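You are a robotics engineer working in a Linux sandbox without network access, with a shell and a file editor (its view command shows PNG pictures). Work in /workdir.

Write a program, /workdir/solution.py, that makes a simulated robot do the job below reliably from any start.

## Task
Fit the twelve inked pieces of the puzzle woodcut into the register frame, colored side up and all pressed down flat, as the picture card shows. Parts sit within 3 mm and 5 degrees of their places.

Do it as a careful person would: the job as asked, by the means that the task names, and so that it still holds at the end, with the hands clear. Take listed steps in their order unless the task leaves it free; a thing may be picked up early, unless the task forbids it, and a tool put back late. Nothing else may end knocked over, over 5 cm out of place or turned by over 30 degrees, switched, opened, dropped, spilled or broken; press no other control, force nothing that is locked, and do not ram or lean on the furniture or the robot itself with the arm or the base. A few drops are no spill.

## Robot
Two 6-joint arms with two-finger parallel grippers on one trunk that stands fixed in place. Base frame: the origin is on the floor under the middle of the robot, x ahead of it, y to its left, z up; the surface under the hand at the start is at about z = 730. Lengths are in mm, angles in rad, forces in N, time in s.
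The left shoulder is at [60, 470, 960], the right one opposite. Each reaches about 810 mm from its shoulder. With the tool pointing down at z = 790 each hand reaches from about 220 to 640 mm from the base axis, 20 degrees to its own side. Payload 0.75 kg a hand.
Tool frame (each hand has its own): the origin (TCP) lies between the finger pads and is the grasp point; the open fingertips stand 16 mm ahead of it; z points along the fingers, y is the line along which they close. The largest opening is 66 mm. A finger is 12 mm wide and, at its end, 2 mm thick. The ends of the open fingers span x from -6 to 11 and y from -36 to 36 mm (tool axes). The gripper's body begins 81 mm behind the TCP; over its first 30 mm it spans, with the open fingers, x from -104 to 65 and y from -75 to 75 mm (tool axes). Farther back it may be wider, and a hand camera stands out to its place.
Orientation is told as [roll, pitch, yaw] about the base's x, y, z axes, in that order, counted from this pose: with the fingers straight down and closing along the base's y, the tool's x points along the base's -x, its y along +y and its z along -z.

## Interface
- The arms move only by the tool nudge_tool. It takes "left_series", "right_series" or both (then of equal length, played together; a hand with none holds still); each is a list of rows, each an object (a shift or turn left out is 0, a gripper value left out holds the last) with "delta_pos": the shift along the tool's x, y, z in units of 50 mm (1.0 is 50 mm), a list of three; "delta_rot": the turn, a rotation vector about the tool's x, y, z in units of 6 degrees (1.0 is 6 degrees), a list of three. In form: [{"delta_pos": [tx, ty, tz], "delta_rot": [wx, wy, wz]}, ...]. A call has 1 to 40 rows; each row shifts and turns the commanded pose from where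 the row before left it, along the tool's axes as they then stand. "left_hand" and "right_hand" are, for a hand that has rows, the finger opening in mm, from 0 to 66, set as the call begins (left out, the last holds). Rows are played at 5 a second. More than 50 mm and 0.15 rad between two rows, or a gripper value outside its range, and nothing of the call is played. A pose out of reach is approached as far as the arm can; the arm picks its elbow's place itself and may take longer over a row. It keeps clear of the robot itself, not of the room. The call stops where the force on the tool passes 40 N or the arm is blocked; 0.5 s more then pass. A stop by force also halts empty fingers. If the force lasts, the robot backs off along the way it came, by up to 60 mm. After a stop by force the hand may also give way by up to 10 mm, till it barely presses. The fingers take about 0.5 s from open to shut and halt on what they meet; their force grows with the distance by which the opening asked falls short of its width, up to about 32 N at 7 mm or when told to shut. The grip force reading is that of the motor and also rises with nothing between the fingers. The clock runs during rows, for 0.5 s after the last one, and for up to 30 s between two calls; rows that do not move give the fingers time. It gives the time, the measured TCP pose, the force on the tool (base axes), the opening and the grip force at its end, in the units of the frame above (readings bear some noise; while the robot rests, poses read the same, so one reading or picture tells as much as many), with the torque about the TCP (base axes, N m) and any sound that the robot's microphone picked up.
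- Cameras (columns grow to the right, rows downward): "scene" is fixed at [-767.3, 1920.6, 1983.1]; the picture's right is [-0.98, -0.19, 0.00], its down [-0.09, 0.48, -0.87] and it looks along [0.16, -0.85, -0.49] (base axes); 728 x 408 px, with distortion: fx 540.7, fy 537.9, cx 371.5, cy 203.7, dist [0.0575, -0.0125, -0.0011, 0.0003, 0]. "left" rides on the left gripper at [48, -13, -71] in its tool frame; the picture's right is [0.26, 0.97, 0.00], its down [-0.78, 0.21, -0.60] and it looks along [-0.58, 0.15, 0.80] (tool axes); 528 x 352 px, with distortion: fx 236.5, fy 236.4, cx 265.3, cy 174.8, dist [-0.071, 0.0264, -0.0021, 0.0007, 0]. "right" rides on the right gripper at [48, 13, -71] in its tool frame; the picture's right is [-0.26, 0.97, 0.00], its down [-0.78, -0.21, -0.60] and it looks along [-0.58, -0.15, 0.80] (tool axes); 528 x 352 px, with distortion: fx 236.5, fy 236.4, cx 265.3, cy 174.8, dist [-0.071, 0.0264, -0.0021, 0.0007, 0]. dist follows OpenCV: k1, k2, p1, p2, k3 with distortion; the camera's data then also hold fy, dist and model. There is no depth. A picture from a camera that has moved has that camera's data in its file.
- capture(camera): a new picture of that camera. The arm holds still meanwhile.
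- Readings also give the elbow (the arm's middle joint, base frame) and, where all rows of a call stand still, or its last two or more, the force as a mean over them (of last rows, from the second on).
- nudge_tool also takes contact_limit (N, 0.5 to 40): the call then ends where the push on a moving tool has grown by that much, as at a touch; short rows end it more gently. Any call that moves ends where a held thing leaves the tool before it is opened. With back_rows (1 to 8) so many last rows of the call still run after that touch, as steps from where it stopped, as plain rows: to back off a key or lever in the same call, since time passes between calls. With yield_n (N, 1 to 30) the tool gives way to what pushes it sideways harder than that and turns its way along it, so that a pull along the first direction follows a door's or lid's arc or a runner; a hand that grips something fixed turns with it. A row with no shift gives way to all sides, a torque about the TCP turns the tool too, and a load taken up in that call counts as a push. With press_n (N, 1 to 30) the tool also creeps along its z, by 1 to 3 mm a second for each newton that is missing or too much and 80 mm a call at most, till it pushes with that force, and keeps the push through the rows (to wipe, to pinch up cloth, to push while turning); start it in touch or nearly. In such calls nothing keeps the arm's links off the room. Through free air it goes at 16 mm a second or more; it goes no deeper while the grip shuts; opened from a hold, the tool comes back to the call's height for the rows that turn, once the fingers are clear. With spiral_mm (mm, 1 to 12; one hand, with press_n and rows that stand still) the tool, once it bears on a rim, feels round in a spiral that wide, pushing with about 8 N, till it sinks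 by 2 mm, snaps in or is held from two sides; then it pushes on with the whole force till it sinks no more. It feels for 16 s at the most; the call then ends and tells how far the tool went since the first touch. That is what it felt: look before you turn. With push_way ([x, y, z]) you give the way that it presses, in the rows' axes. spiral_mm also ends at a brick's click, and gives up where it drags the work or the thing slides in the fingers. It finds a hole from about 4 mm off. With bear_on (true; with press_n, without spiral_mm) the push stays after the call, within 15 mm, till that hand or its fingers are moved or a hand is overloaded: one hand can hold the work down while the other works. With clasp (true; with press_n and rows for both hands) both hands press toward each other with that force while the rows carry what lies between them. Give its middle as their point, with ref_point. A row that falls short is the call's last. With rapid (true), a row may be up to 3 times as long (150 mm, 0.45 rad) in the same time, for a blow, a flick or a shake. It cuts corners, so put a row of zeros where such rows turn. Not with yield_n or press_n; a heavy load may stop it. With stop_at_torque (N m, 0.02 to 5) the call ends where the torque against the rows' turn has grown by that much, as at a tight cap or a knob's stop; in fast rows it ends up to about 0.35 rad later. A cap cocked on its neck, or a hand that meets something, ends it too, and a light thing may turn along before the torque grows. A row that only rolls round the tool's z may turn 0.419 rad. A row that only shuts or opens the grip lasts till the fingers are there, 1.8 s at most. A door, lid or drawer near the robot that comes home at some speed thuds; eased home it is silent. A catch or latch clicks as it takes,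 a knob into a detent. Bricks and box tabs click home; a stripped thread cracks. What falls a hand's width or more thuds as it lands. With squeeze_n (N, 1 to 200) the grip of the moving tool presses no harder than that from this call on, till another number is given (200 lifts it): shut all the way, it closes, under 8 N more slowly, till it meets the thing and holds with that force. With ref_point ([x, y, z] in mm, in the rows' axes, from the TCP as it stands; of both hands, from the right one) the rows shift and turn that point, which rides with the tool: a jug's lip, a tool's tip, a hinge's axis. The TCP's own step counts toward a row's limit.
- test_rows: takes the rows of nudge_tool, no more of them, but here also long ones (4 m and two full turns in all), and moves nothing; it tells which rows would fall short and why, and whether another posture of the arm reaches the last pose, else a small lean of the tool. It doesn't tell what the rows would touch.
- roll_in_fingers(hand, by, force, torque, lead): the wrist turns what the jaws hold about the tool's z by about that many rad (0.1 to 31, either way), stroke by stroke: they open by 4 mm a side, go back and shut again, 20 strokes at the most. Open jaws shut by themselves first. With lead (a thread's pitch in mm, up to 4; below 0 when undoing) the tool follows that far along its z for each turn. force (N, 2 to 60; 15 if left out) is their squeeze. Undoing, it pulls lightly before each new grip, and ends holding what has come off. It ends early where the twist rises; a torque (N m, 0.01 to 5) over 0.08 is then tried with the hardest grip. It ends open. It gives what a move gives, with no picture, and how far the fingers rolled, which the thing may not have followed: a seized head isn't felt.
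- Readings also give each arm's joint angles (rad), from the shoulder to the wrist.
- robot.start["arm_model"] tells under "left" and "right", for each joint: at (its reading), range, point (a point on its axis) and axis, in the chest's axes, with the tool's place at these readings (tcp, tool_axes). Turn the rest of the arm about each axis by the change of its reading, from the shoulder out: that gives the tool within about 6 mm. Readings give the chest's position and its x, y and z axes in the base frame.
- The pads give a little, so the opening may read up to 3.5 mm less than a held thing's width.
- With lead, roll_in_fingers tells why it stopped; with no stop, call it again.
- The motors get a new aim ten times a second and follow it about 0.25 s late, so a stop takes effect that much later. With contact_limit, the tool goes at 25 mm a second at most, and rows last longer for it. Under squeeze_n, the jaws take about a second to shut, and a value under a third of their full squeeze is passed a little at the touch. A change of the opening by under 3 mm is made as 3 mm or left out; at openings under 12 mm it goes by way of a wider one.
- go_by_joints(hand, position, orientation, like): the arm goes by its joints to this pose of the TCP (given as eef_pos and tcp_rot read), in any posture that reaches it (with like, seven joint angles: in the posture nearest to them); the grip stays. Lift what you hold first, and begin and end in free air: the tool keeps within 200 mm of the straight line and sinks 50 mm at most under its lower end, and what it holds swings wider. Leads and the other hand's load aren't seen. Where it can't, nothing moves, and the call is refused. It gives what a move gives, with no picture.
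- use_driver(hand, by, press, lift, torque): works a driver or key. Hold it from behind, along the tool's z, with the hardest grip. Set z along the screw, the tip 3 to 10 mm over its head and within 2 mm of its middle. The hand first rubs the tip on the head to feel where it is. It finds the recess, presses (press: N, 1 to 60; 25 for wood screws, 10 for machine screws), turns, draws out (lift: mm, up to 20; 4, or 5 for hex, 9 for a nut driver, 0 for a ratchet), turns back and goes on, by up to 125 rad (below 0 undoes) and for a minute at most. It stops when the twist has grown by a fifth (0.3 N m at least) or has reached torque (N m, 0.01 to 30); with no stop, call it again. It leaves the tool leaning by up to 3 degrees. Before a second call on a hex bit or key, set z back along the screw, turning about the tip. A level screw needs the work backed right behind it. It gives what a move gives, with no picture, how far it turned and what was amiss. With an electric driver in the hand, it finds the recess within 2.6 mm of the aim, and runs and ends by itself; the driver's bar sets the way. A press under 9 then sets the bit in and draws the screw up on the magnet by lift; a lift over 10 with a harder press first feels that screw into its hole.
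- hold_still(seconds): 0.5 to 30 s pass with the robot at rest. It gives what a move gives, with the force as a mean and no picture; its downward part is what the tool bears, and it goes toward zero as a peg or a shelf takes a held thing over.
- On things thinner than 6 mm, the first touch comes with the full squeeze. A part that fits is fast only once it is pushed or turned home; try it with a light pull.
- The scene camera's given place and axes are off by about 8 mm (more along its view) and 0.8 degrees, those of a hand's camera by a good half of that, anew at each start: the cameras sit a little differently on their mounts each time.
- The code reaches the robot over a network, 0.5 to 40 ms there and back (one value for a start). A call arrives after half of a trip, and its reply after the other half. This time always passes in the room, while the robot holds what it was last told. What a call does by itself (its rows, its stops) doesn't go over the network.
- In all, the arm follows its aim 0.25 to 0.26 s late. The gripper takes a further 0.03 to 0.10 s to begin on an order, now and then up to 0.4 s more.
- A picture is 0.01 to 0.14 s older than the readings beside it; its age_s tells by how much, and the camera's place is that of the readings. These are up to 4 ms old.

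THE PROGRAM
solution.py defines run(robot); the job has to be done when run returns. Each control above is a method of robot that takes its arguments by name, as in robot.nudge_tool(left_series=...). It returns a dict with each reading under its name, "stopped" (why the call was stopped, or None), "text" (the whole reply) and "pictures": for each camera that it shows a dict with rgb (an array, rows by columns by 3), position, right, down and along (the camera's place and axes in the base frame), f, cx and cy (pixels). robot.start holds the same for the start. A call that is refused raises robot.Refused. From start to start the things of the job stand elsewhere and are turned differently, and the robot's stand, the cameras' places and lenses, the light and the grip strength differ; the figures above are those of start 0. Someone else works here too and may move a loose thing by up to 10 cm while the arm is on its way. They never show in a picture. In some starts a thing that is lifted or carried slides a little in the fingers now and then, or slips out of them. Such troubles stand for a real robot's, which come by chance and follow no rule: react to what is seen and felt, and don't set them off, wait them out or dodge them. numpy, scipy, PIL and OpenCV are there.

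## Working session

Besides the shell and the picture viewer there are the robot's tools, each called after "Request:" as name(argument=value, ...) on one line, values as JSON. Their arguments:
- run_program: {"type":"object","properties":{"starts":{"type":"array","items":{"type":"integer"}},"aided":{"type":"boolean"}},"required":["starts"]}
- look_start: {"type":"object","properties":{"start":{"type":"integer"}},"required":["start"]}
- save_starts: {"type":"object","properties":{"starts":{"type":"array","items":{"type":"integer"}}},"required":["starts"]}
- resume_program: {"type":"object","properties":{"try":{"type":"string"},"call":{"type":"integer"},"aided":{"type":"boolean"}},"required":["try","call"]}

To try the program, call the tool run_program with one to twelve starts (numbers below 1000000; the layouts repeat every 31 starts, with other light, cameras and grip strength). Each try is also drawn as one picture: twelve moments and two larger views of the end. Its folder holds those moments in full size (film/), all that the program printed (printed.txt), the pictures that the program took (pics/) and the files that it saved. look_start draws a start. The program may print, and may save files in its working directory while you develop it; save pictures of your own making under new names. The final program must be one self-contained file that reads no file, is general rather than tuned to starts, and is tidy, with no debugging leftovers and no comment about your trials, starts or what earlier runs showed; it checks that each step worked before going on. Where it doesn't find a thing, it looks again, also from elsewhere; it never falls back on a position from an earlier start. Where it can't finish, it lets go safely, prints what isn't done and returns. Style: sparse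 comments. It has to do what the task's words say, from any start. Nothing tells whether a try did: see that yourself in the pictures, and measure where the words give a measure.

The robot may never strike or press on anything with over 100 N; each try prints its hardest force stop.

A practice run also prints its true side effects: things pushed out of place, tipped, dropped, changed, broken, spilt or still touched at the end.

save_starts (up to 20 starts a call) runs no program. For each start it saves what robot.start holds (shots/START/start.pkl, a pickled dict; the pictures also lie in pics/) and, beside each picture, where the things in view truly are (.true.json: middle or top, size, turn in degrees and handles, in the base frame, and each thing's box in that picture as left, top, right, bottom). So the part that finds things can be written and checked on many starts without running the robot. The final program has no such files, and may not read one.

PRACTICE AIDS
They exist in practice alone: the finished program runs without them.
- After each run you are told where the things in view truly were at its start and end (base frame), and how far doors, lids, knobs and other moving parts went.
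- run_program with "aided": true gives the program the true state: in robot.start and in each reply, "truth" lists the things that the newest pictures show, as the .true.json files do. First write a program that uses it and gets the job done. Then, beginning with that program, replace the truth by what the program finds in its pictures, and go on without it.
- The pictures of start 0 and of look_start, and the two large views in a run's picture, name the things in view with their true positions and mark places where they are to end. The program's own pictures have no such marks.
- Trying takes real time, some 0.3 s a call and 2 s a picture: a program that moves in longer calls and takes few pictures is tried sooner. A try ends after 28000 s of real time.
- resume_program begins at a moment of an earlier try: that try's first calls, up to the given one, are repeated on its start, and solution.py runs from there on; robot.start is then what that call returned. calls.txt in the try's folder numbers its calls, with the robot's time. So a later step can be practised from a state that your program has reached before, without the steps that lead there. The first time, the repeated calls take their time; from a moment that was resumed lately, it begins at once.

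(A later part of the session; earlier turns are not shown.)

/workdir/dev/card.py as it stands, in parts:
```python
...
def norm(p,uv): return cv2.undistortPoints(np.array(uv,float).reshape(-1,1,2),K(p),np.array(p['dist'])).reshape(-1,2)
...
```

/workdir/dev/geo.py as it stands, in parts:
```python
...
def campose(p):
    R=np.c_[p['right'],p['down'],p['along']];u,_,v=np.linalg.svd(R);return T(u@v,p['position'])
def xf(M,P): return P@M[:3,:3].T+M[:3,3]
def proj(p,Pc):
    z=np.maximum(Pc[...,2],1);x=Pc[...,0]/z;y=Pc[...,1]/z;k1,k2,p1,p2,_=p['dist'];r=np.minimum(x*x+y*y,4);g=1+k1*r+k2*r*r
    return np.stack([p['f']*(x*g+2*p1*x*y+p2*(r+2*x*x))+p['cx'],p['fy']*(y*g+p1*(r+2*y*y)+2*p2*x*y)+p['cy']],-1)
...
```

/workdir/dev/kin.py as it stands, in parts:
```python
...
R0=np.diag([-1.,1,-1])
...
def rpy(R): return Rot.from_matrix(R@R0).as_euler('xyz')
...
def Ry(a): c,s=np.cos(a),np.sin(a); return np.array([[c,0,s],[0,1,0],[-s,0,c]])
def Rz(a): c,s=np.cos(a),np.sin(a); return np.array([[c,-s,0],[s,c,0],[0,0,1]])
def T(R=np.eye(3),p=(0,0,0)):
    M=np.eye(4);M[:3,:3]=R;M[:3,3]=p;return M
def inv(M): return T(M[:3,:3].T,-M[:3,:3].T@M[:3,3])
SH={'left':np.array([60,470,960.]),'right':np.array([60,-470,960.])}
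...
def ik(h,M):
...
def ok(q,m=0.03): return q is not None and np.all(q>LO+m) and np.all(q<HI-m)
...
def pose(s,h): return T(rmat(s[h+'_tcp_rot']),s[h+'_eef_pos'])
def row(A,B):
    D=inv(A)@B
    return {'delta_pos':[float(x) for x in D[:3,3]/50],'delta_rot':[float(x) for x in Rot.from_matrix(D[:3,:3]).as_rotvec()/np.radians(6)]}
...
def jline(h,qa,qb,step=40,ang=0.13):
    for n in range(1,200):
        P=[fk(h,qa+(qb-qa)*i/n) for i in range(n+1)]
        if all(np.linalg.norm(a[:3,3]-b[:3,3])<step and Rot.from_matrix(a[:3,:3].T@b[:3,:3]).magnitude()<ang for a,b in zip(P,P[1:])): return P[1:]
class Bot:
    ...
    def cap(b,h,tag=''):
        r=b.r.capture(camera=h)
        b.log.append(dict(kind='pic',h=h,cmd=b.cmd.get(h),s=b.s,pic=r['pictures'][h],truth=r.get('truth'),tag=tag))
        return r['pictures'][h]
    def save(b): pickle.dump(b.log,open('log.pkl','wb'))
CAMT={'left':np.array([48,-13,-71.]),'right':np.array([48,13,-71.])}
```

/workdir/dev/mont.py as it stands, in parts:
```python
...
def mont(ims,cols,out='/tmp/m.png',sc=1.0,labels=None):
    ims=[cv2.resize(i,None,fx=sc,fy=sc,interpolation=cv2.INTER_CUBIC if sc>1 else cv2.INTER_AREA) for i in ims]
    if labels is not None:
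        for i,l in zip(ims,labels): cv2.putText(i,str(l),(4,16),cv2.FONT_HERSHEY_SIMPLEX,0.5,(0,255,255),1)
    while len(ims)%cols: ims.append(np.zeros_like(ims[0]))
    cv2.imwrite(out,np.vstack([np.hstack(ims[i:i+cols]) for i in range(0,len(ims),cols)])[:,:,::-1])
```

```bash
cd /workdir; cat dev/fit0.py; cat dev/kfit.py; cat dev/survey.py; cat dev/mont.py
```

```text
import sys; sys.path.insert(0,'dev')
from mont import *
from geo import *
from scipy.optimize import least_squares
L=[e for e in pickle.load(open('runs/004_start0/log.pkl','rb')) if e['kind']=='pic']
tr={t['name'].split()[0]:t for t in L[0]['truth']}
W={n:planar(*tr[n]['centre'][:2],np.radians(tr[n]['yaw']),730) for n in POLY}
FM={}
for h in SH:
    med=np.percentile([e['pic']['rgb'].max(2) for e in L if e['h']==h and e['tag']!='finger'],70,axis=0)
    FM[h]=cv2.dilate(cv2.morphologyEx((med<100).astype(np.uint8),cv2.MORPH_CLOSE,np.ones((5,5))),np.ones((7,7)))
HUE=dict(blue=223,teal=177,green=105,yellow=54,pink=325,purple=272,red=3)
def chunks(P,step=5,k=5,m=1.0):
    out=[]
    for a,b in zip(P,np.roll(P,-1,0)):
        l=np.linalg.norm(b-a);n=max(1,round((l-2*m)/step));t=(b-a)/l
        s=m+(np.arange(n*k)+.5)/(n*k)*(l-2*m);out.append((a+s[:,None]*t).reshape(n,k,3))
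    return np.concatenate(out)
def measure(img,vis,p,M,ch,ink,R):
    Pc=xf(M,ch);uv=proj(p,Pc);c=uv[:,2];t=uv[:,-1]-uv[:,0];ln=np.linalg.norm(t,axis=1);t=t/ln[:,None]
    n=np.c_[-t[:,1],t[:,0]]
    d=np.arange(-R-3,R+3.01,.5)
    X=uv[:,:,None]+d[:,None]*n[:,None,None]
    pr=np.median(samp(img,X),1);v=samp(vis,X).min(1)>.99
    a=pr[:,:-10];b=pr[:,10:];g=np.linalg.norm(pr[:,7:-3]-pr[:,3:-7],axis=2)
    from scipy.ndimage import minimum_filter1d
    v=minimum_filter1d(v,11,axis=1)[:,5:-5]
    di=np.linalg.norm(a-ink,axis=2);do=np.linalg.norm(b-ink,axis=2)
    sc=np.minimum(g,60)*np.exp(-(di/45)**2)*(do>di)*v*np.exp(-.5*(d[5:-5]/R)**2)
    pk=(g[:,1:-1]>=g[:,:-2])&(g[:,1:-1]>=g[:,2:]);sc=sc[:,1:-1]*pk
    j=sc.argmax(1)+1;i=np.arange(len(j))
    g0,g1,g2=g[i,j-1],g[i,j],g[i,j+1]
    off=d[5:-5][j]+.25*(g0-g2)/np.minimum(g0-2*g1+g2,-1e-6)
    good=(sc.max(1)>6)&(Pc[:,2,2]>30)&(np.abs(Pc[:,2,:2]).max(1)<1.3*Pc[:,2,2])
    return ch[good,2],(c+off[:,None]*n)[good],n[good],np.minimum(1,ln[good]/6)
def interior(poly,z,step=3,d=2):
    x,y=np.meshgrid(np.arange(-130,130,step),np.arange(-130,130,step));g=np.c_[x.ravel(),y.ravel()]
    return loop(g[inside(inset(poly,d),g)],z)
INT={n:interior(POLY[n],18) for n in POLY}
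def colour(img,vis,p,M,P):
    Pc=xf(M,P);uv=proj(p,Pc);v=(samp(vis,uv)>.99)&(Pc[:,2]>30)&(np.abs(Pc[:,:2]).max(1)<1.3*Pc[:,2])
    return (np.median(samp(img,uv)[v],0) if v.sum()>10 else None),v.mean()
def coarse(e):
    p=e['pic'];hsv=cv2.cvtColor(cv2.medianBlur(p['rgb'],3).astype(np.float32)/255,cv2.COLOR_RGB2HSV);vis=1-FM[e['h']].astype(np.float32)
    maps={n:((np.abs((hsv[...,0]-h+180)%360-180)<(8 if n in('red','yellow') else 22))&(hsv[...,1]>.3)&(hsv[...,2]>.3)).astype(np.float32) for n,h in HUE.items()}
    maps['white']=((hsv[...,1]<.12)&(hsv[...,2]>np.median(hsv[...,2][vis>0])*1.2)).astype(np.float32)
    maps['orange']=((np.abs(hsv[...,0]-29)<8)&(hsv[...,1]>.6)&(hsv[...,2]>.7)).astype(np.float32)
    maps['black']=((hsv[...,1]<.35)&(hsv[...,2]<.4)).astype(np.float32)
    C=campose(p);v=np.zeros(6);piv=T(p=pose(e['s'],e['h'])[:3,3])
    for s in (14,7,3,1.5):
        bl={n:cv2.GaussianBlur(m*vis,(0,0),s)+.25*(1-cv2.GaussianBlur(vis,(0,0),s)) for n,m in maps.items()}
        def res(v):
            Ci=inv(piv@tw(v*[1,1,1,.005,.005,.005])@inv(piv)@C);r=[]
            for n in maps:
                Pc=xf(Ci@W[n],INT[n][::3]);okk=use[n]
                from scipy.ndimage import map_coordinates
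                uv=proj(p,Pc[okk]);r.append(1.2-map_coordinates(bl[n],uv.T[::-1],order=1,mode='nearest'))
            return np.sum(np.concatenate(r))+np.sum((v/[6,6,6,14,14,14])**2)*1.0
        Ci=inv(piv@tw(v*[1,1,1,.005,.005,.005])@inv(piv)@C);use={}
        for n in maps:
            Pc=xf(Ci@W[n],INT[n][::3]);use[n]=(Pc[:,2]>30)&(samp(vis,proj(p,Pc))>.5)&(np.abs(Pc[:,:2]).max(1)<1.3*Pc[:,2])
        from scipy.optimize import minimize
        v=minimize(res,v,method='BFGS',options=dict(eps=.05,maxiter=25)).x
    return piv@tw(v*[1,1,1,.005,.005,.005])@inv(piv)@C
CH={n:chunks(loop(POLY[n],18)) for n in POLY}
def fine(e,C,extra=None,Rs=(8,6,4,3,3)):
    p=e['pic'];img=p['rgb'].astype(np.float32);vis=1-FM[e['h']].astype(np.float32)
    for R in Rs:
        obs=[]
        items=[(n,W[n],CH[n],INT[n]) for n in POLY]+(extra(C) if extra else [])
        for n,M,ch,it in items:
            ink,fr=colour(img,vis,p,inv(C)@M,it)
            if ink is None or len(ch)==0: continue
            obs.append((n,)+measure(img,vis,p,inv(C)@M,ch,ink,R)+(M,))
        P=np.concatenate([xf(o[5],o[1]) for o in obs]);U=np.concatenate([o[2] for o in obs]);N=np.concatenate([o[3] for o in obs]);w=np.concatenate([o[4] for o in obs])
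        def res(v): return np.r_[((proj(p,xf(inv(C@tw(v*[1,1,1,.005,.005,.005])),P))-U)*N).sum(1)*w,v*.05]
        s=least_squares(res,np.zeros(6),loss='cauchy',f_scale=R/5);C=C@tw(s.x*[1,1,1,.005,.005,.005])
    return C,obs,np.median(np.abs(res(s.x*0)[:-6])),len(P)
def show(e,C,fr=None):
    p=e['pic'];im=p['rgb'].copy()
    for n in POLY: draw(im,p,inv(C)@W[n],loop(POLY[n],18))
    if fr:
        for M,P in fr: draw(im,p,inv(C)@M,P,(0,0,255))
    return im
if __name__=='__main__':
    Cs={}
    for i,e in enumerate(L):
        if e['tag'] in('card','finger'): continue
        C,obs,r,n=fine(e,coarse(e));Cs[i]=C
        piv=T(p=pose(e['s'],e['h'])[:3,3]);v=untw(inv(piv)@C@inv(campose(e['pic']))@piv)
        print(i,e['h'],n,round(r,2),v[:3].round(1),np.degrees(v[3:]).round(1),joints(e['s'],e['h']).round(1))
    pickle.dump(Cs,open('dev/Cs0.pkl','wb'))
    ix=[2,9,17,25,31,38,56,62,79];mont([show(L[i],Cs[i]) for i in ix],3,labels=ix)
import sys; sys.path.insert(0,'dev')
from geo import *
from scipy.optimize import least_squares
np.set_printoptions(precision=2,suppress=True,linewidth=170)
L=[e for e in pickle.load(open('runs/004_start0/log.pkl','rb')) if e['kind']=='pic']
Cs=pickle.load(open(sys.argv[1] if len(sys.argv)>1 else 'dev/Cs0.pkl','rb'))
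def grav(h,q):
    M=fk(h,q);w=M[:3,3]-199.8*M[:3,2];e=SH[h]+Rz(q[0]*SG[h][0])@Ry(q[1])@[60,0,300]
    out=[]
    for j in range(6):
        d=np.zeros(6);d[j]=1e-4;M2=fk(h,q+d);w2=M2[:3,3]-199.8*M2[:3,2];e2=SH[h]+Rz((q+d)[0]*SG[h][0])@Ry((q+d)[1])@[60,0,300]
        c=lambda M,w,e:(0.8*(M[2,3]-110*M[2,2])+0.7*w[2]+1.2*e[2])
        out.append(-(c(M2,w2,e2)-c(M,w,e))/1e-4*9.81e-3)
    return np.array(out)
for h in SH:
    ix=[i for i in Cs if L[i]['h']==h]
    Cm=np.mean([untw(inv(pose(L[i]['s'],h))@campose(L[i]['pic'])) for i in ix],0);CM=tw(Cm);print(h,Cm)
    Q={i:joints(L[i]['s'],h) for i in ix};G={i:grav(h,Q[i]) for i in ix}
    D={i:np.sign(ik(h,L[i]['cmd'])-Q[i]) if ik(h,L[i]['cmd']) is not None else np.zeros(6) for i in ix}
    for mode in range(4):
        def pred(x,i):
            q=Q[i]+np.radians(x[:6])
            if mode>=1: q=q+np.radians(x[12:18])*G[i]
            B=tw(x[18:24]*[1,1,1,.0175,.0175,.0175]) if mode>=2 else np.eye(4)
            if mode>=3: q=q+np.radians(x[24:30])*D[i]
            S=T(p=SH[h])
            return S@B@inv(S)@fk(h,q)@tw(x[6:12]*[1,1,1,.0175,.0175,.0175])@CM
        def res(x):
            r=[]
            for i in ix:
                piv=T(p=pose(L[i]['s'],h)[:3,3]);v=untw(inv(piv)@Cs[i]@inv(pred(x,i))@piv);r.append(v*[1,1,1,150,150,150])
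            return np.r_[np.ravel(r),x*0.05]
        s=least_squares(res,np.zeros(30),loss='cauchy',f_scale=0.7)
        r=res(s.x)[:-30].reshape(-1,6)/[1,1,1,2.6,2.6,2.6]
        print(mode,'mad',1.48*np.median(np.abs(r),0));print('   dq',s.x[:6],'mount',s.x[6:12],'\n   grav',s.x[12:18],'base',s.x[18:24],'dir',s.x[24:])
        if mode==1:
            pickle.dump({i:pred(s.x,i) for i in ix},open(f'dev/pred_{h}.pkl','wb'))
def look(h,target,dist,az,lean,spin):
    """tool pose whose camera axis hits target; lean toward azimuth az, camera side turned by spin"""
    R=Rz(az)@Ry(-lean)@Rz(spin)@R0
    al=np.array([-0.577,0.153 if h=='left' else -0.153,0.802])
    up=np.array([0.776,-0.206 if h=='left' else 0.206,0.597])
    d=al+0.25*up; d/=np.linalg.norm(d)
    return T(R,np.array(target)-R@(CAMT[h]+d*dist))
def run(robot):
    b=Bot(robot); rng=np.random.default_rng(0)
    tr={t['name'].split()[0]:np.array(t['centre']) for t in robot.start['truth']}
    home={'left':T(R0,[300,420,980]),'right':T(R0,[300,-420,980])}
    b.jgo('left',home['left'])
    F=np.array([430,-60,740.])
    def safe(h,M):
        q=ik(h,M)
        if not ok(q,0.06) or abs(q[5])>2.8: return False
        pts=np.array([[0,0,16],[0,36,16],[0,-36,16]]+[[x,y,-81] for x in(-104,65) for y in(-75,75)])@M[:3,:3].T+M[:3,3]
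        return pts[:,2].min()>780 and np.all(pts[:,0]<650+0.6*(pts[:,2]-730))
    def views(h,target,n,d0,d1,tag):
        Ms=[]
        for k in range(4000):
            az=np.arctan2(*(target-SH[h])[1::-1])
            M=look(h,target+np.r_[rng.normal(0,10,2),0],rng.uniform(d0,d1),az+rng.normal(0,0.4),rng.uniform(-0.5,0.5),rng.uniform(-np.pi,np.pi))
            if safe(h,M): Ms.append(M)
            if len(Ms)==n: break
        Ms.sort(key=lambda M:ik(h,M)[5]*(1 if ik(h,b.cmd[h])[5]<0 else -1))
        for M in Ms:
            qa,qb=ik(h,b.cmd[h]),ik(h,M)
            P=jline(h,qa,qb)
            if not all(safe(h,x) for x in P[2:-2]): continue
            b.play(h,P,tail=1); b.cap(h,tag)
            print(tag,h,np.round(b.s[h+'_eef_pos']-M[:3,3],1),np.round(joints(b.s,h)-qb,3),b.s['clock'])
    views('right',F,24,150,280,'frame')
    for n in ['yellow','brown','white','black','pink','green','teal','red']:
        views('right',tr[n]+[0,0,9],3,125,160,n)
    for p,pi in [([560,-160,920],-0.55),([590,-220,900],-0.6),([540,-60,930],-0.6),([520,-100,960],-0.4)]:
        for yaw in (0,0.4):
            M=T(rmat([0,pi,yaw]),p)
            if ok(ik('right',M)): b.jgo('right',M,tail=1); b.cap('right','card')
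    b.jgo('right',T(R0,[350,-200,950])); b.jgo('right',home['right'])
    b.jgo('left',T(R0,[350,150,900]))
    views('left',F,16,150,280,'frame')
    for n in ['purple','grey','blue','orange']:
        views('left',tr[n]+[0,0,9],3,125,160,n)
    b.jgo('left',home['left'])
    for w in (66,50,35,20,0):
        b.play('left',[],tail=3,left_hand=w); b.cap('left','finger')
        b.play('right',[],tail=3,right_hand=w); b.cap('right','finger')
    b.save()
import sys,pickle,cv2,numpy as np
def mont(ims,cols,out='/tmp/m.png',sc=1.0,labels=None):
    ims=[cv2.resize(i,None,fx=sc,fy=sc,interpolation=cv2.INTER_CUBIC if sc>1 else cv2.INTER_AREA) for i in ims]
    if labels is not None:
        for i,l in zip(ims,labels): cv2.putText(i,str(l),(4,16),cv2.FONT_HERSHEY_SIMPLEX,0.5,(0,255,255),1)
    while len(ims)%cols: ims.append(np.zeros_like(ims[0]))
    cv2.imwrite(out,np.vstack([np.hstack(ims[i:i+cols]) for i in range(0,len(ims),cols)])[:,:,::-1])
```

View /workdir/start0/pics/000_scene.png

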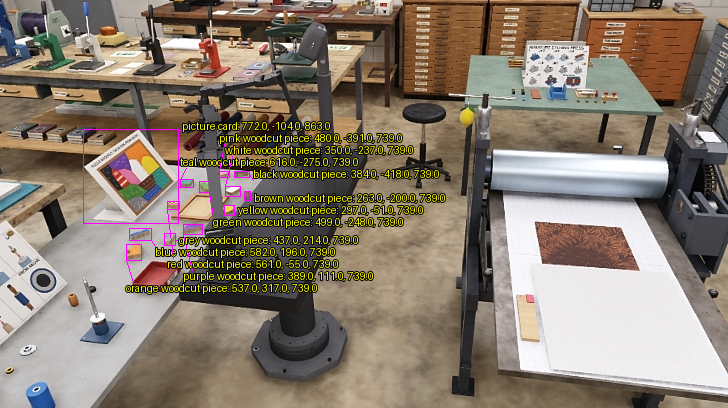

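```bash
cd /workdir; cat > /tmp/a.py <<'E'
import sys; sys.path.insert(0,'dev')
from mont import *
L=[e for e in pickle.load(open('runs/004_start0/log.pkl','rb')) if e['kind']=='pic']
ix=[2,9,17,25,31,38,56,62,79,81,85,89]
mont([L[i]['pic']['rgb'].copy() for i in ix],3,labels=ix)
print(L[0]['truth'])
E
python3 /tmp/a.py
```

```text
[{'name': 'grey woodcut piece', 'centre': [437.0, 214.0, 739.0], 'size': [55.0, 37.0, 18.0], 'yaw': 118.0, 'tilt': 0, 'foot_top_z': [730.0, 748.0]}, {'name': 'blue woodcut piece', 'centre': [582.0, 196.0, 739.0], 'size': [77.0, 23.0, 18.0], 'yaw': -131.0, 'tilt': 0, 'foot_top_z': [730.0, 748.0]}, {'name': 'teal woodcut piece', 'centre': [616.0, -275.0, 739.0], 'size': [55.0, 49.0, 18.0], 'yaw': -171.0, 'tilt': 0, 'foot_top_z': [730.0, 748.0]}, {'name': 'green woodcut piece', 'centre': [499.0, -248.0, 739.0], 'size': [79.0, 51.0, 18.0], 'yaw': 157.0, 'tilt': 0, 'foot_top_z': [730.0, 748.0]}, {'name': 'brown woodcut piece', 'centre': [263.0, -200.0, 739.0], 'size': [69.0, 31.0, 18.0], 'yaw': -70.0, 'tilt': 0, 'foot_top_z': [730.0, 748.0]}, {'name': 'yellow woodcut piece', 'centre': [297.0, -51.0, 739.0], 'size': [53.0, 48.0, 18.0], 'yaw': 87.0, 'tilt': 0, 'foot_top_z': [730.0, 748.0]}, {'name': 'white woodcut piece', 'centre': [350.0, -237.0, 739.0], 'size': [41.0, 63.0, 18.0], 'yaw': 158.0, 'tilt': 0, 'foot_top_z': [730.0, 748.0]}, {'name': 'pink woodcut piece', 'centre': [480.0, -391.0, 739.0], 'size': [37.0, 59.0, 18.0], 'yaw': 69.0, 'tilt': 0, 'foot_top_z': [730.0, 748.0]}, {'name': 'red woodcut piece', 'centre': [561.0, -55.0, 739.0], 'size': [31.0, 55.0, 18.0], 'yaw': 72.0, 'tilt': 0, 'foot_top_z': [730.0, 748.0]}, {'name': 'black woodcut piece', 'centre': [384.0, -418.0, 739.0], 'size': [33.0, 68.0, 18.0], 'yaw': -63.0, 'tilt': 0, 'foot_top_z':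 [730.0, 748.0]}, {'name': 'purple woodcut piece', 'centre': [389.0, 111.0, 739.0], 'size': [73.0, 46.0, 18.0], 'yaw': 34.0, 'tilt': 0, 'foot_top_z': [730.0, 748.0]}, {'name': 'orange woodcut piece', 'centre': [537.0, 317.0, 739.0], 'size': [77.0, 53.0, 18.0], 'yaw': 125.0, 'tilt': 0, 'foot_top_z': [730.0, 748.0]}, {'name': 'scrap tray', 'centre': [350.0, 460.0, 745.0], 'size': [140.0, 120.0, 30.0], 'yaw': -90.0, 'tilt': 0, 'foot_top_z': [730.0, 760.0]}, {'name': 'picture card', 'centre': [772.0, -104.0, 863.0], 'size': [420.0, 193.0, 265.0], 'yaw': -89.0, 'tilt': 0, 'foot_top_z': [730.0, 995.0]}, {'name': 'knurled end nut', 'centre': [550.0, 560.0, 738.0], 'size': [26.0, 25.0, 17.0], 'yaw': -90.0, 'tilt': 0, 'foot_top_z': [730.0, 747.0]}, {'name': 'roller spindle', 'centre': [380.0, 750.0, 846.0], 'size': [44.0, 44.0, 220.0], 'yaw': -90.0, 'tilt': 0, 'foot_top_z': [736.0, 955.0]}]
```

View /tmp/m.png

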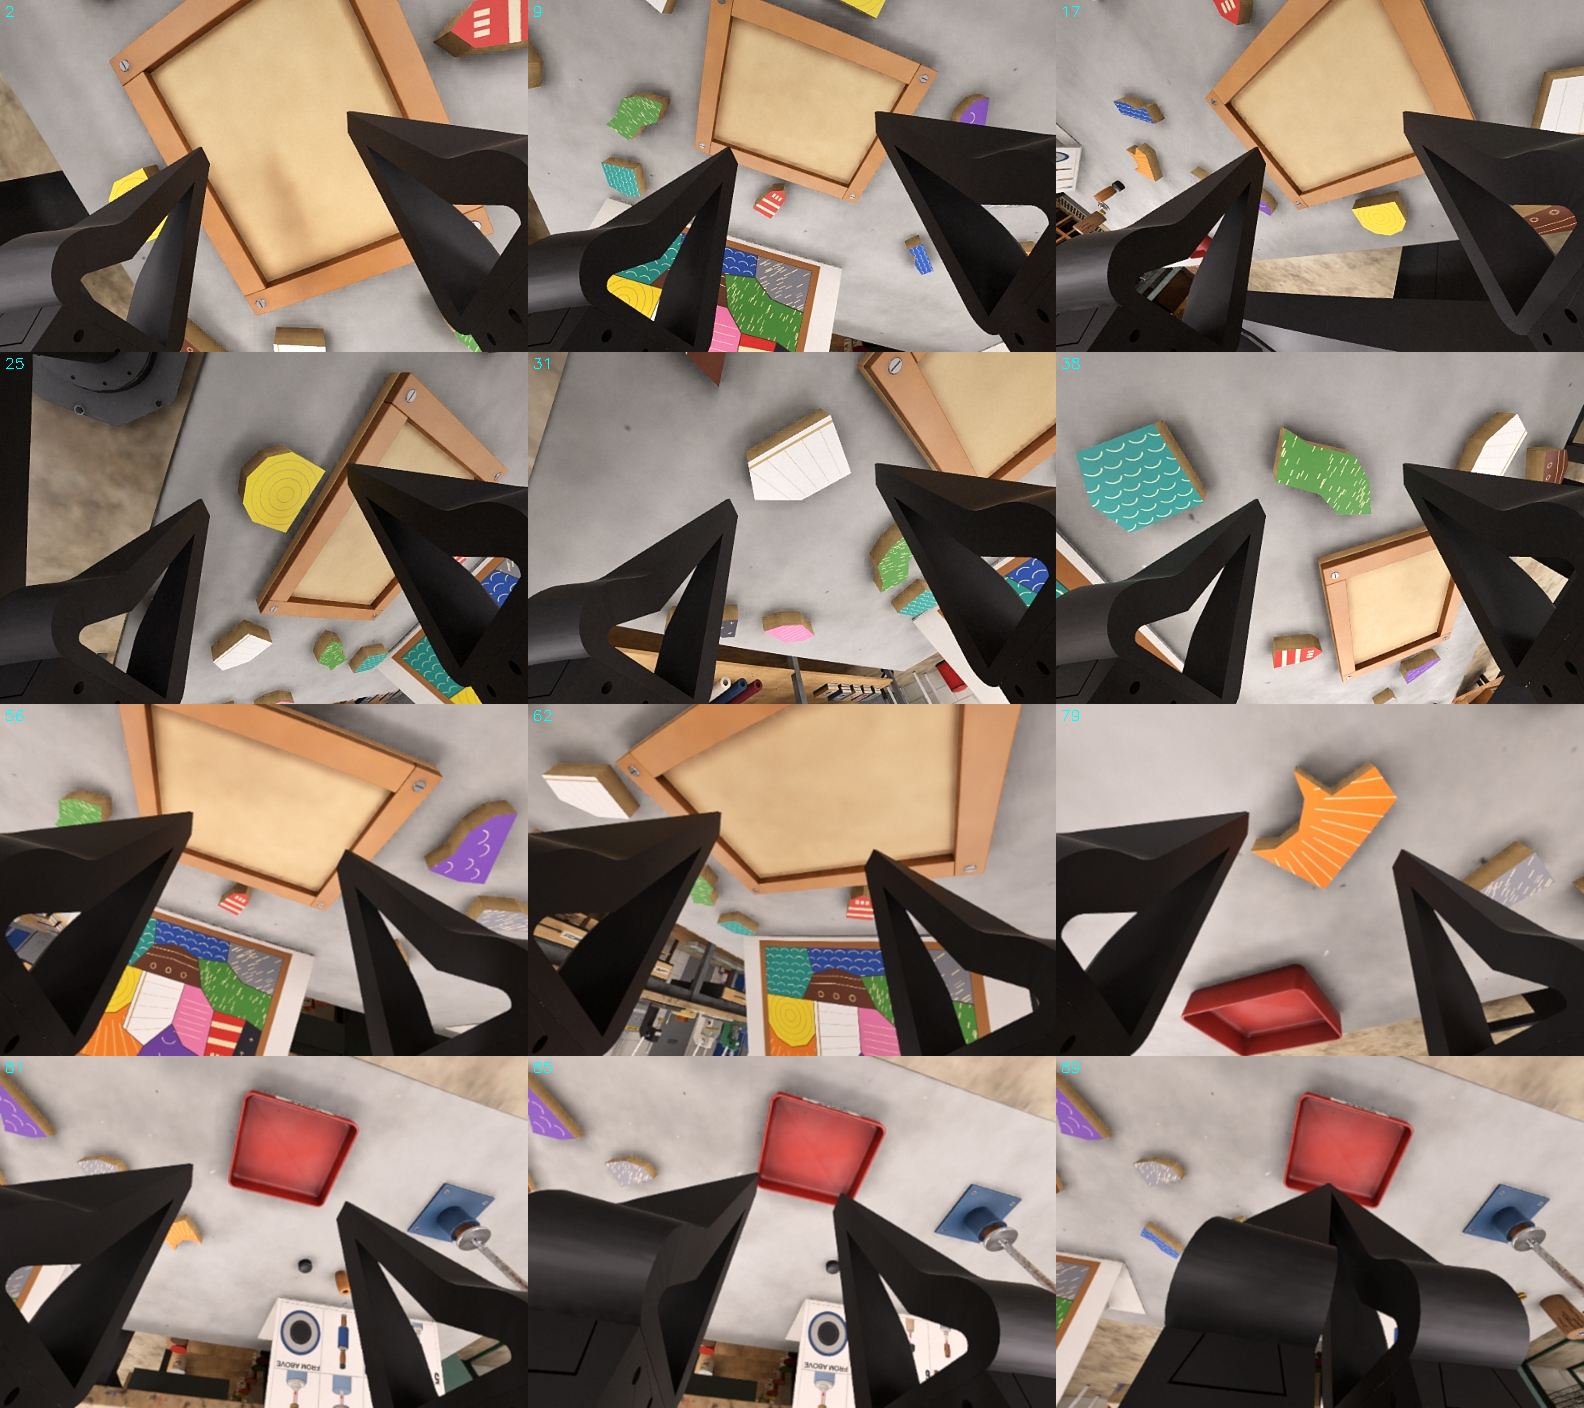

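```bash
cd /workdir; cat > /tmp/a.py <<'E'
import sys,json,glob; sys.path.insert(0,'dev')
from geo import *
np.set_printoptions(precision=0,suppress=True,linewidth=170)
print(glob.glob('shots/0/**',recursive=True))
for s in range(20):
    tr={}
    for f in glob.glob(f'shots/{s}/pics/*.true.json'):
        j=json.load(open(f))
        if isinstance(j,dict): j=j.get('things',j)
        for t in j: tr[t['name']]=t
    st=pickle.load(open(f'shots/{s}/start.pkl','rb'))
    P={n.split()[0]:t['centre'][:2] for n,t in tr.items() if 'piece' in n}
    d={n:min(np.hypot(p[0]-60,p[1]-470),np.hypot(p[0]-60,p[1]+470)) for n,p in P.items()}
    A=np.array(list(P.values()))
    c=tr.get('picture card');t=tr.get('scrap tray')
    print(s,len(P),A.min(0),A.max(0),np.sort(list(d.values()))[-3:],'card',c and (c['centre'][:2],c['yaw']),'tray',t and (t['centre'][:2],t['yaw']),np.array(st['left_eef_pos']),np.array(st['right_eef_pos']))
E
python3 /tmp/a.py
```

```text
['shots/0/', 'shots/0/start.pkl', 'shots/0/pics', 'shots/0/pics/000_scene.png', 'shots/0/pics/000_left.json', 'shots/0/pics/000_left.png', 'shots/0/pics/000_scene.json', 'shots/0/pics/000_scene.true.json', 'shots/0/pics/000_right.true.json', 'shots/0/pics/000_right.png', 'shots/0/pics/000_left.true.json', 'shots/0/pics/000_right.json']
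0 12 [ 263. -418.] [616. 317.] [589. 590. 651.] card ([772.0, -104.0], -89.0) tray None [ 288.   -7. 1035.] [ 469. -354.  992.]
1 12 [ 283. -346.] [595. 315.] [568. 621. 622.] card None tray ([350.0, 460.0], -90.0) [401. 589. 962.] [ 353. -340.  999.]
2 12 [ 304. -278.] [597. 412.] [610. 655. 656.] card None tray None [ 325.  137. 1001.] [ 358. -213. 1023.]
3 12 [ 248. -333.] [564. 325.] [531. 629. 647.] card ([779.0, -55.0], -96.0) tray None [ 282.   63. 1067.] [ 475. -330.  980.]
4 12 [ 333. -384.] [617. 359.] [597. 639. 691.] card None tray None [351.  24. 988.] [ 368. -398. 1038.]
5 12 [ 319. -299.] [721. 469.] [560. 607. 675.] card None tray None [333. 116. 980.] [ 369. -194.  993.]
6 12 [ 292. -335.] [707. 323.] [650. 669. 690.] card None tray None [ 284.   44. 1069.] [ 345. -236. 1043.]
7 12 [ 284. -235.] [635. 454.] [595. 638. 679.] card None tray None [ 329.  128. 1023.] [ 336. -107.  980.]
8 12 [ 328. -319.] [652. 321.] [612. 678. 707.] card None tray None [ 337.  103. 1017.] [ 323. -140. 1027.]
9 12 [ 252. -404.] [661. 356.] [533. 625. 683.] card None tray None [ 278.   76. 1059.] [ 336. -298. 1042.]
10 12 [ 280. -361.] [556. 314.] [473. 536. 628.] card None tray None [345.  72. 999.] [ 368. -283. 1052.]
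11 12 [ 278. -269.] [564. 449.] [532. 589. 686.] card None tray None [ 367.  197. 1001.] [ 347.  -61. 1008.]
12 12 [ 294. -215.] [587. 434.] [551. 610. 676.] card None tray None [325. 136. 998.] [ 323. -143. 1048.]
13 12 [ 322. -369.] [641. 373.] [660. 686. 704.] card None tray None [342.  87. 967.] [ 452. -266.  968.]
14 12 [ 235. -306.] [626. 391.] [585. 619. 655.] card None tray None [ 329.  128. 1040.] [ 377. -176.  964.]
15 12 [ 294. -238.] [636. 462.] [572. 621. 628.] card ([743.0, 136.0], -89.0) tray None [364. 203. 996.] [ 273.  -92. 1068.]
16 12 [ 294. -380.] [617. 220.] [635. 643. 652.] card None tray None [ 345.   72. 1017.] [ 342. -240. 1070.]
17 12 [ 325. -163.] [611. 527.] [529. 589. 672.] card None tray None [388. 289. 974.] [282. -57. 942.]
18 12 [ 385. -286.] [686. 399.] [584. 678. 701.] card None tray None [343.  79. 980.] [ 360. -210. 1049.]
19 12 [ 312. -348.] [637. 221.] [628. 651. 674.] card None tray None [ 285.   47. 1044.] [ 402. -354.  967.]
```

```bash
cd /workdir; cat > /tmp/a.py <<'E'
import sys; sys.path.insert(0,'dev')
from mont import *
from geo import *
L=[e for e in pickle.load(open('runs/004_start0/log.pkl','rb')) if e['kind']=='pic']
ix=[81,82,85,86,89,90]
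ims=[]
for i in ix:
    e=L[i];p=e['pic'];im=(255*(p['rgb']/255.)**0.55).astype(np.uint8)
    w=e['s'][e['h']+'_grip_width'];Ci=inv(campose(p))@pose(e['s'],e['h'])
    im=cv2.resize(im,None,fx=3,fy=3,interpolation=cv2.INTER_CUBIC)
    for s in(-1,1):
        for x in(-6,0,6):
            for z in (16,0):
                u=(proj(p,xf(Ci,np.array([x,s*w/2,z])))+.5)*3;cv2.circle(im,tuple(int(a) for a in u),2,(0,255,0),-1)
    ims.append(im[240:750,400:1250]);print(w)
mont(ims,2,labels=ix)
E
python3 /tmp/a.py; ls runs/005_start0/pics
```

```text
65.9
65.9
34.9
34.9
0.0
0.0
000_left.json
000_left.png
000_right.json
000_right.png
000_scene.json
000_scene.png
005_right.json
005_right.png
007_right.json
007_right.png
009_right.json
009_right.png
011_right.json
011_right.png
013_right.json
013_right.png
015_right.json
015_right.png
018_right.json
018_right.png
020_right.json
020_right.png
022_right.json
022_right.png
024_right.json
024_right.png
026_right.json
026_right.png
028_right.json
028_right.png
031_right.json
031_right.png
033_right.json
033_right.png
035_right.json
035_right.png
037_right.json
037_right.png
039_right.json
039_right.png
041_right.json
041_right.png
044_right.json
044_right.png
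046_right.json
046_right.png
048_right.json
048_right.png
050_right.json
050_right.png
052_right.json
052_right.png
054_right.json
054_right.png
057_right.json
057_right.png
059_right.json
059_right.png
061_right.json
061_right.png
063_right.json
063_right.png
065_right.json
065_right.png
067_right.json
067_right.png
070_right.json
070_right.png
072_right.json
072_right.png
074_right.json
074_right.png
076_right.json
076_right.png
078_right.json
078_right.png
080_right.json
080_right.png
083_right.json
083_right.png
085_right.json
085_right.png
087_right.json
087_right.png
089_right.json
089_right.png
091_right.json
091_right.png
093_right.json
093_right.png
096_right.json
096_right.png
098_right.json
098_right.png
100_right.json
100_right.png
102_right.json
102_right.png
104_right.json
104_right.png
106_right.json
106_right.png
109_right.json
109_right.png
111_right.json
111_right.png
113_right.json
113_right.png
115_right.json
115_right.png
117_right.json
117_right.png
119_right.json
119_right.png
122_right.json
122_right.png
124_right.json
124_right.png
126_right.json
126_right.png
128_right.json
128_right.png
130_right.json
130_right.png
132_right.json
132_right.png
135_right.json
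135_right.png
137_right.json
137_right.png
139_right.json
139_right.png
141_right.json
141_right.png
143_right.json
143_right.png
146_right.json
146_right.png
148_right.json
148_right.png
150_right.json
150_right.png
152_right.json
152_right.png
154_right.json
154_right.png
156_right.json
156_right.png
159_right.json
159_right.png
161_right.json
161_right.png
163_right.json
163_right.png
165_right.json
165_right.png
167_right.json
167_right.png
169_right.json
169_right.png
172_right.json
172_right.png
174_right.json
174_right.png
176_right.json
176_right.png
178_right.json
178_right.png
180_right.json
180_right.png
182_right.json
182_right.png
185_right.json
185_right.png
187_right.json
187_right.png
193_left.json
193_left.png
195_left.json
195_left.png
198_left.json
198_left.png
200_left.json
200_left.png
```

View /tmp/m.png

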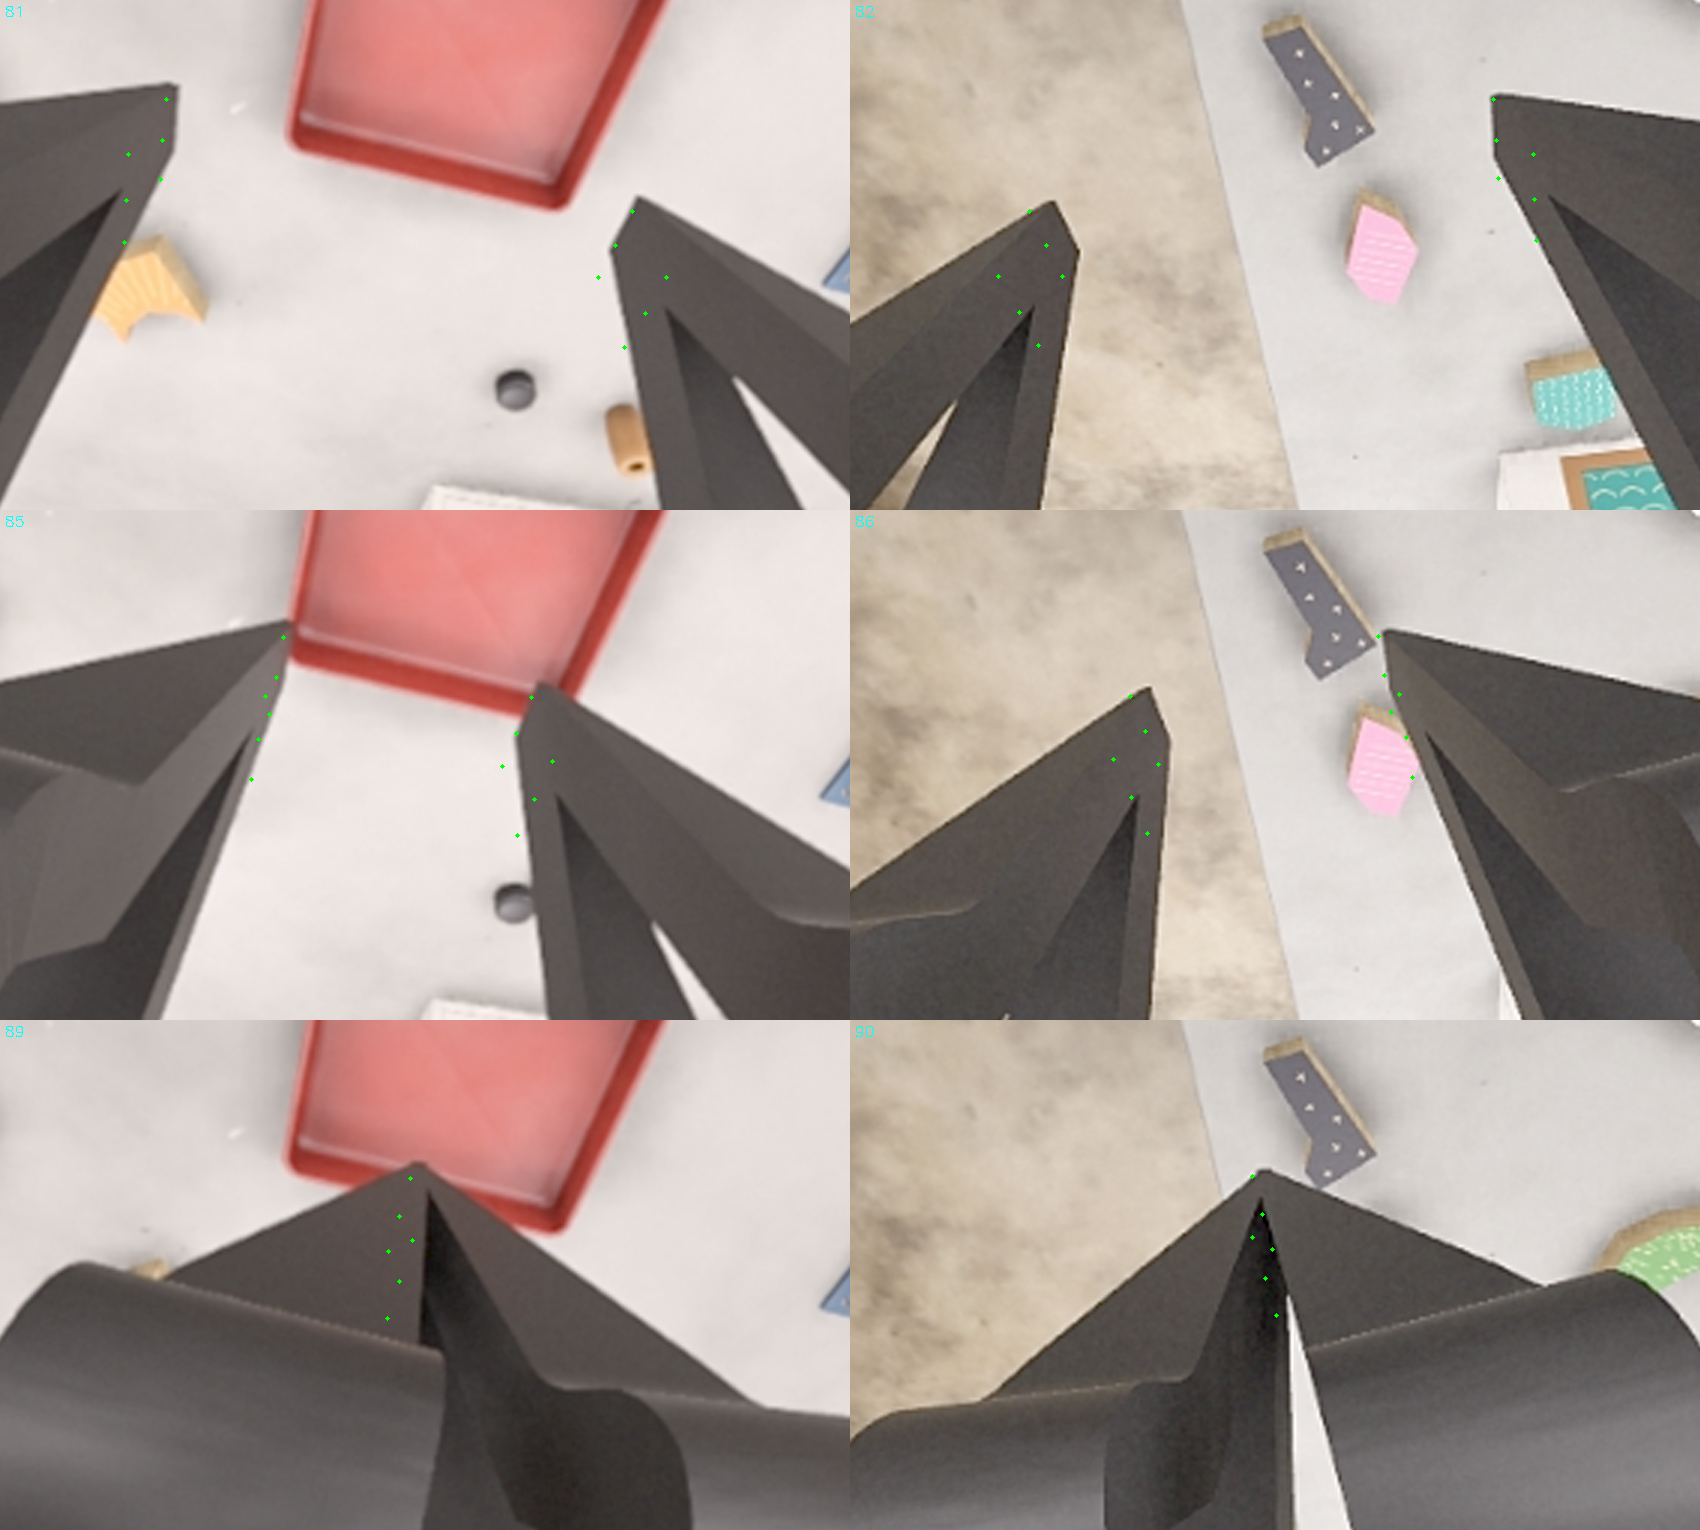

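```bash
cd /workdir; cat > dev/survey2.py <<'E'
def both(b,G,tail=1,**k):
    P={h:jline(h,ik(h,b.cmd[h]),ik(h,M),45,0.14) for h,M in G.items()}
    n=max(len(p) for p in P.values());S={}
    for h,p in P.items():
        A=b.cmd[h];rows=[]
        for B in p: rows.append(row(A,B));A=B
        S[h+'_series']=rows+[{'delta_pos':[0,0,0]}]*(n+tail-len(rows));b.cmd[h]=A
    for i in range(0,n+tail,40):
        b.s=b.r.nudge_tool(**{a:r[i:i+40] for a,r in S.items()},**k)
    b.s.pop('truth',None)
    b.log.append(dict(kind='move2',cmd=dict(b.cmd),s=b.s))
    if b.s['stopped'] or 'reach' in b.s['text']: print('!!',b.s['stopped'],[l for l in b.s['text'].split('\n') if 'reach' in l])
def view(h,x,y,lean,yaw=0,z=1040):
    R=Rz(yaw)@Ry(-np.radians(lean))@R0
    return T(R,np.array([x,y,z])-R@CAMT[h])
def look(h,target,dist,az,lean,spin):
    R=Rz(az)@Ry(-lean)@Rz(spin)@R0
    al=np.array([-0.577,0.153 if h=='left' else -0.153,0.802])
    up=np.array([0.776,-0.206 if h=='left' else 0.206,0.597])
    d=al+0.42*up; d/=np.linalg.norm(d)
    return T(R,np.array(target)-R@(CAMT[h]+d*dist))
STEPS=[(270,-14),(300,2),(340,16),(390,28)]
VIEWS={h:[view(h,x,ys[0],l,a) for x,l in STEPS]+[view(h,x,ys[1],l,a) for x,l in STEPS[::-1]] for h,ys,a in(('left',(170,430),-.26),('right',(-360,-100),.26))}
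def run(robot):
    b=Bot(robot); rng=np.random.default_rng(int(abs(robot.start['left_eef_pos'][0])*10))
    for h in('right','left'):
        M=VIEWS[h][0];b.s=robot.go_by_joints(hand=h,position=list(M[:3,3]),orientation=list(rpy(M[:3,:3])),like=list(np.insert(ik(h,M),2,0)));b.cmd[h]=M
    for i in range(8):
        both(b,{h:VIEWS[h][i] for h in SH},left_hand=0,right_hand=0)
        for h in SH: b.cap(h,'survey')
    tr={t['name'].split()[0]:np.array(t['centre']) for e in b.log+[robot.start] for t in (e.get('truth') or []) if 'piece' in t['name']}
    def safe(h,M):
        q=ik(h,M)
        if not ok(q,0.08) or abs(q[5])>2.6: return False
        pts=np.array([[0,0,16],[0,36,16],[0,-36,16]]+[[x,y,-81] for x in(-104,65) for y in(-75,75)])@M[:3,:3].T+M[:3,3]
        return pts[:,2].min()>790 and np.all(pts[:,0]<600+0.6*(pts[:,2]-730)) and M[1,3]*(1 if h=='left' else -1)>(170 if h=='left' else 110)
    Ms={}
    for h in SH:
        Ms[h]=[]
        for k in range(3000):
            target=tr[rng.choice(list(tr))];az=np.arctan2(*(target-SH[h])[1::-1])
            M=look(h,target+np.r_[rng.normal(0,10,2),0],rng.uniform(150,230),az+rng.normal(0,0.4),rng.uniform(-0.5,0.5),rng.uniform(-np.pi,np.pi))
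            if safe(h,M): Ms[h].append(M)
            if len(Ms[h])==8: break
        Ms[h].sort(key=lambda M:ik(h,M)[5])
    both(b,{'left':T(R0,[330,350,900]),'right':T(R0,[330,-300,900])})
    for i,w in enumerate((66,66,52,38,24,12,66,45)):
        G={h:Ms[h][i] for h in SH if i<len(Ms[h]) and all(safe(h,x) for x in jline(h,ik(h,b.cmd[h]),ik(h,Ms[h][i])))}
        G={h:G.get(h,b.cmd[h]) for h in SH}
        both(b,G,left_hand=w,right_hand=w,tail=2)
        for h in SH: b.cap(h,'close')
    both(b,{'left':T(R0,[330,350,900]),'right':T(R0,[330,-300,900])})
    print(b.s['clock'])
    b.save()
E
cat dev/kin.py dev/survey2.py > solution.py; python3 -c "
import solution as s, numpy as np
for h in s.SH:
    for M in s.VIEWS[h]: print(h,M[:3,3].round(),s.ik(h,M).round(2),s.ok(s.ik(h,M)))
"
```

```text
left [302. 175. 959.] [0.82 0.25 1.6  0.13 1.5  0.53] True
left [352. 170. 971.] [ 0.81  0.21  1.6  -0.02  1.3   0.55] True
left [407. 166. 985.] [ 0.78  0.21  1.58 -0.15  1.11  0.57] True
left [ 467.  163. 1000.] [ 0.73  0.24  1.53 -0.27  0.94  0.58] True
left [ 467.  423. 1000.] [ 0.07 -0.1   1.97  0.12  0.79 -0.25] True
left [407. 426. 985.] [ 0.1  -0.17  2.04  0.05  1.   -0.18] True
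left [352. 430. 971.] [ 0.13 -0.19  2.08  0.    1.21 -0.13] True
left [302. 435. 959.] [ 0.16 -0.15  2.11 -0.02  1.43 -0.09] True
right [ 302. -365.  959.] [ 0.39 -0.09  2.04  0.03  1.43  0.12] True
right [ 352. -360.  971.] [ 0.36 -0.13  2.02 -0.    1.21  0.1 ] True
right [ 407. -356.  985.] [ 0.33 -0.12  1.99 -0.02  0.99  0.08] True
right [ 467. -353. 1000.] [ 0.29 -0.06  1.92 -0.02  0.79  0.03] True
right [ 467.  -93. 1000.] [ 0.84  0.41  1.27 -0.3   1.06  0.68] True
right [407. -96. 985.] [ 0.89  0.38  1.32 -0.17  1.22  0.67] True
right [ 352. -100.  971.] [ 0.91  0.39  1.33 -0.02  1.39  0.66] True
right [ 302. -105.  959.] [0.92 0.43 1.32 0.15 1.58 0.65] True
```

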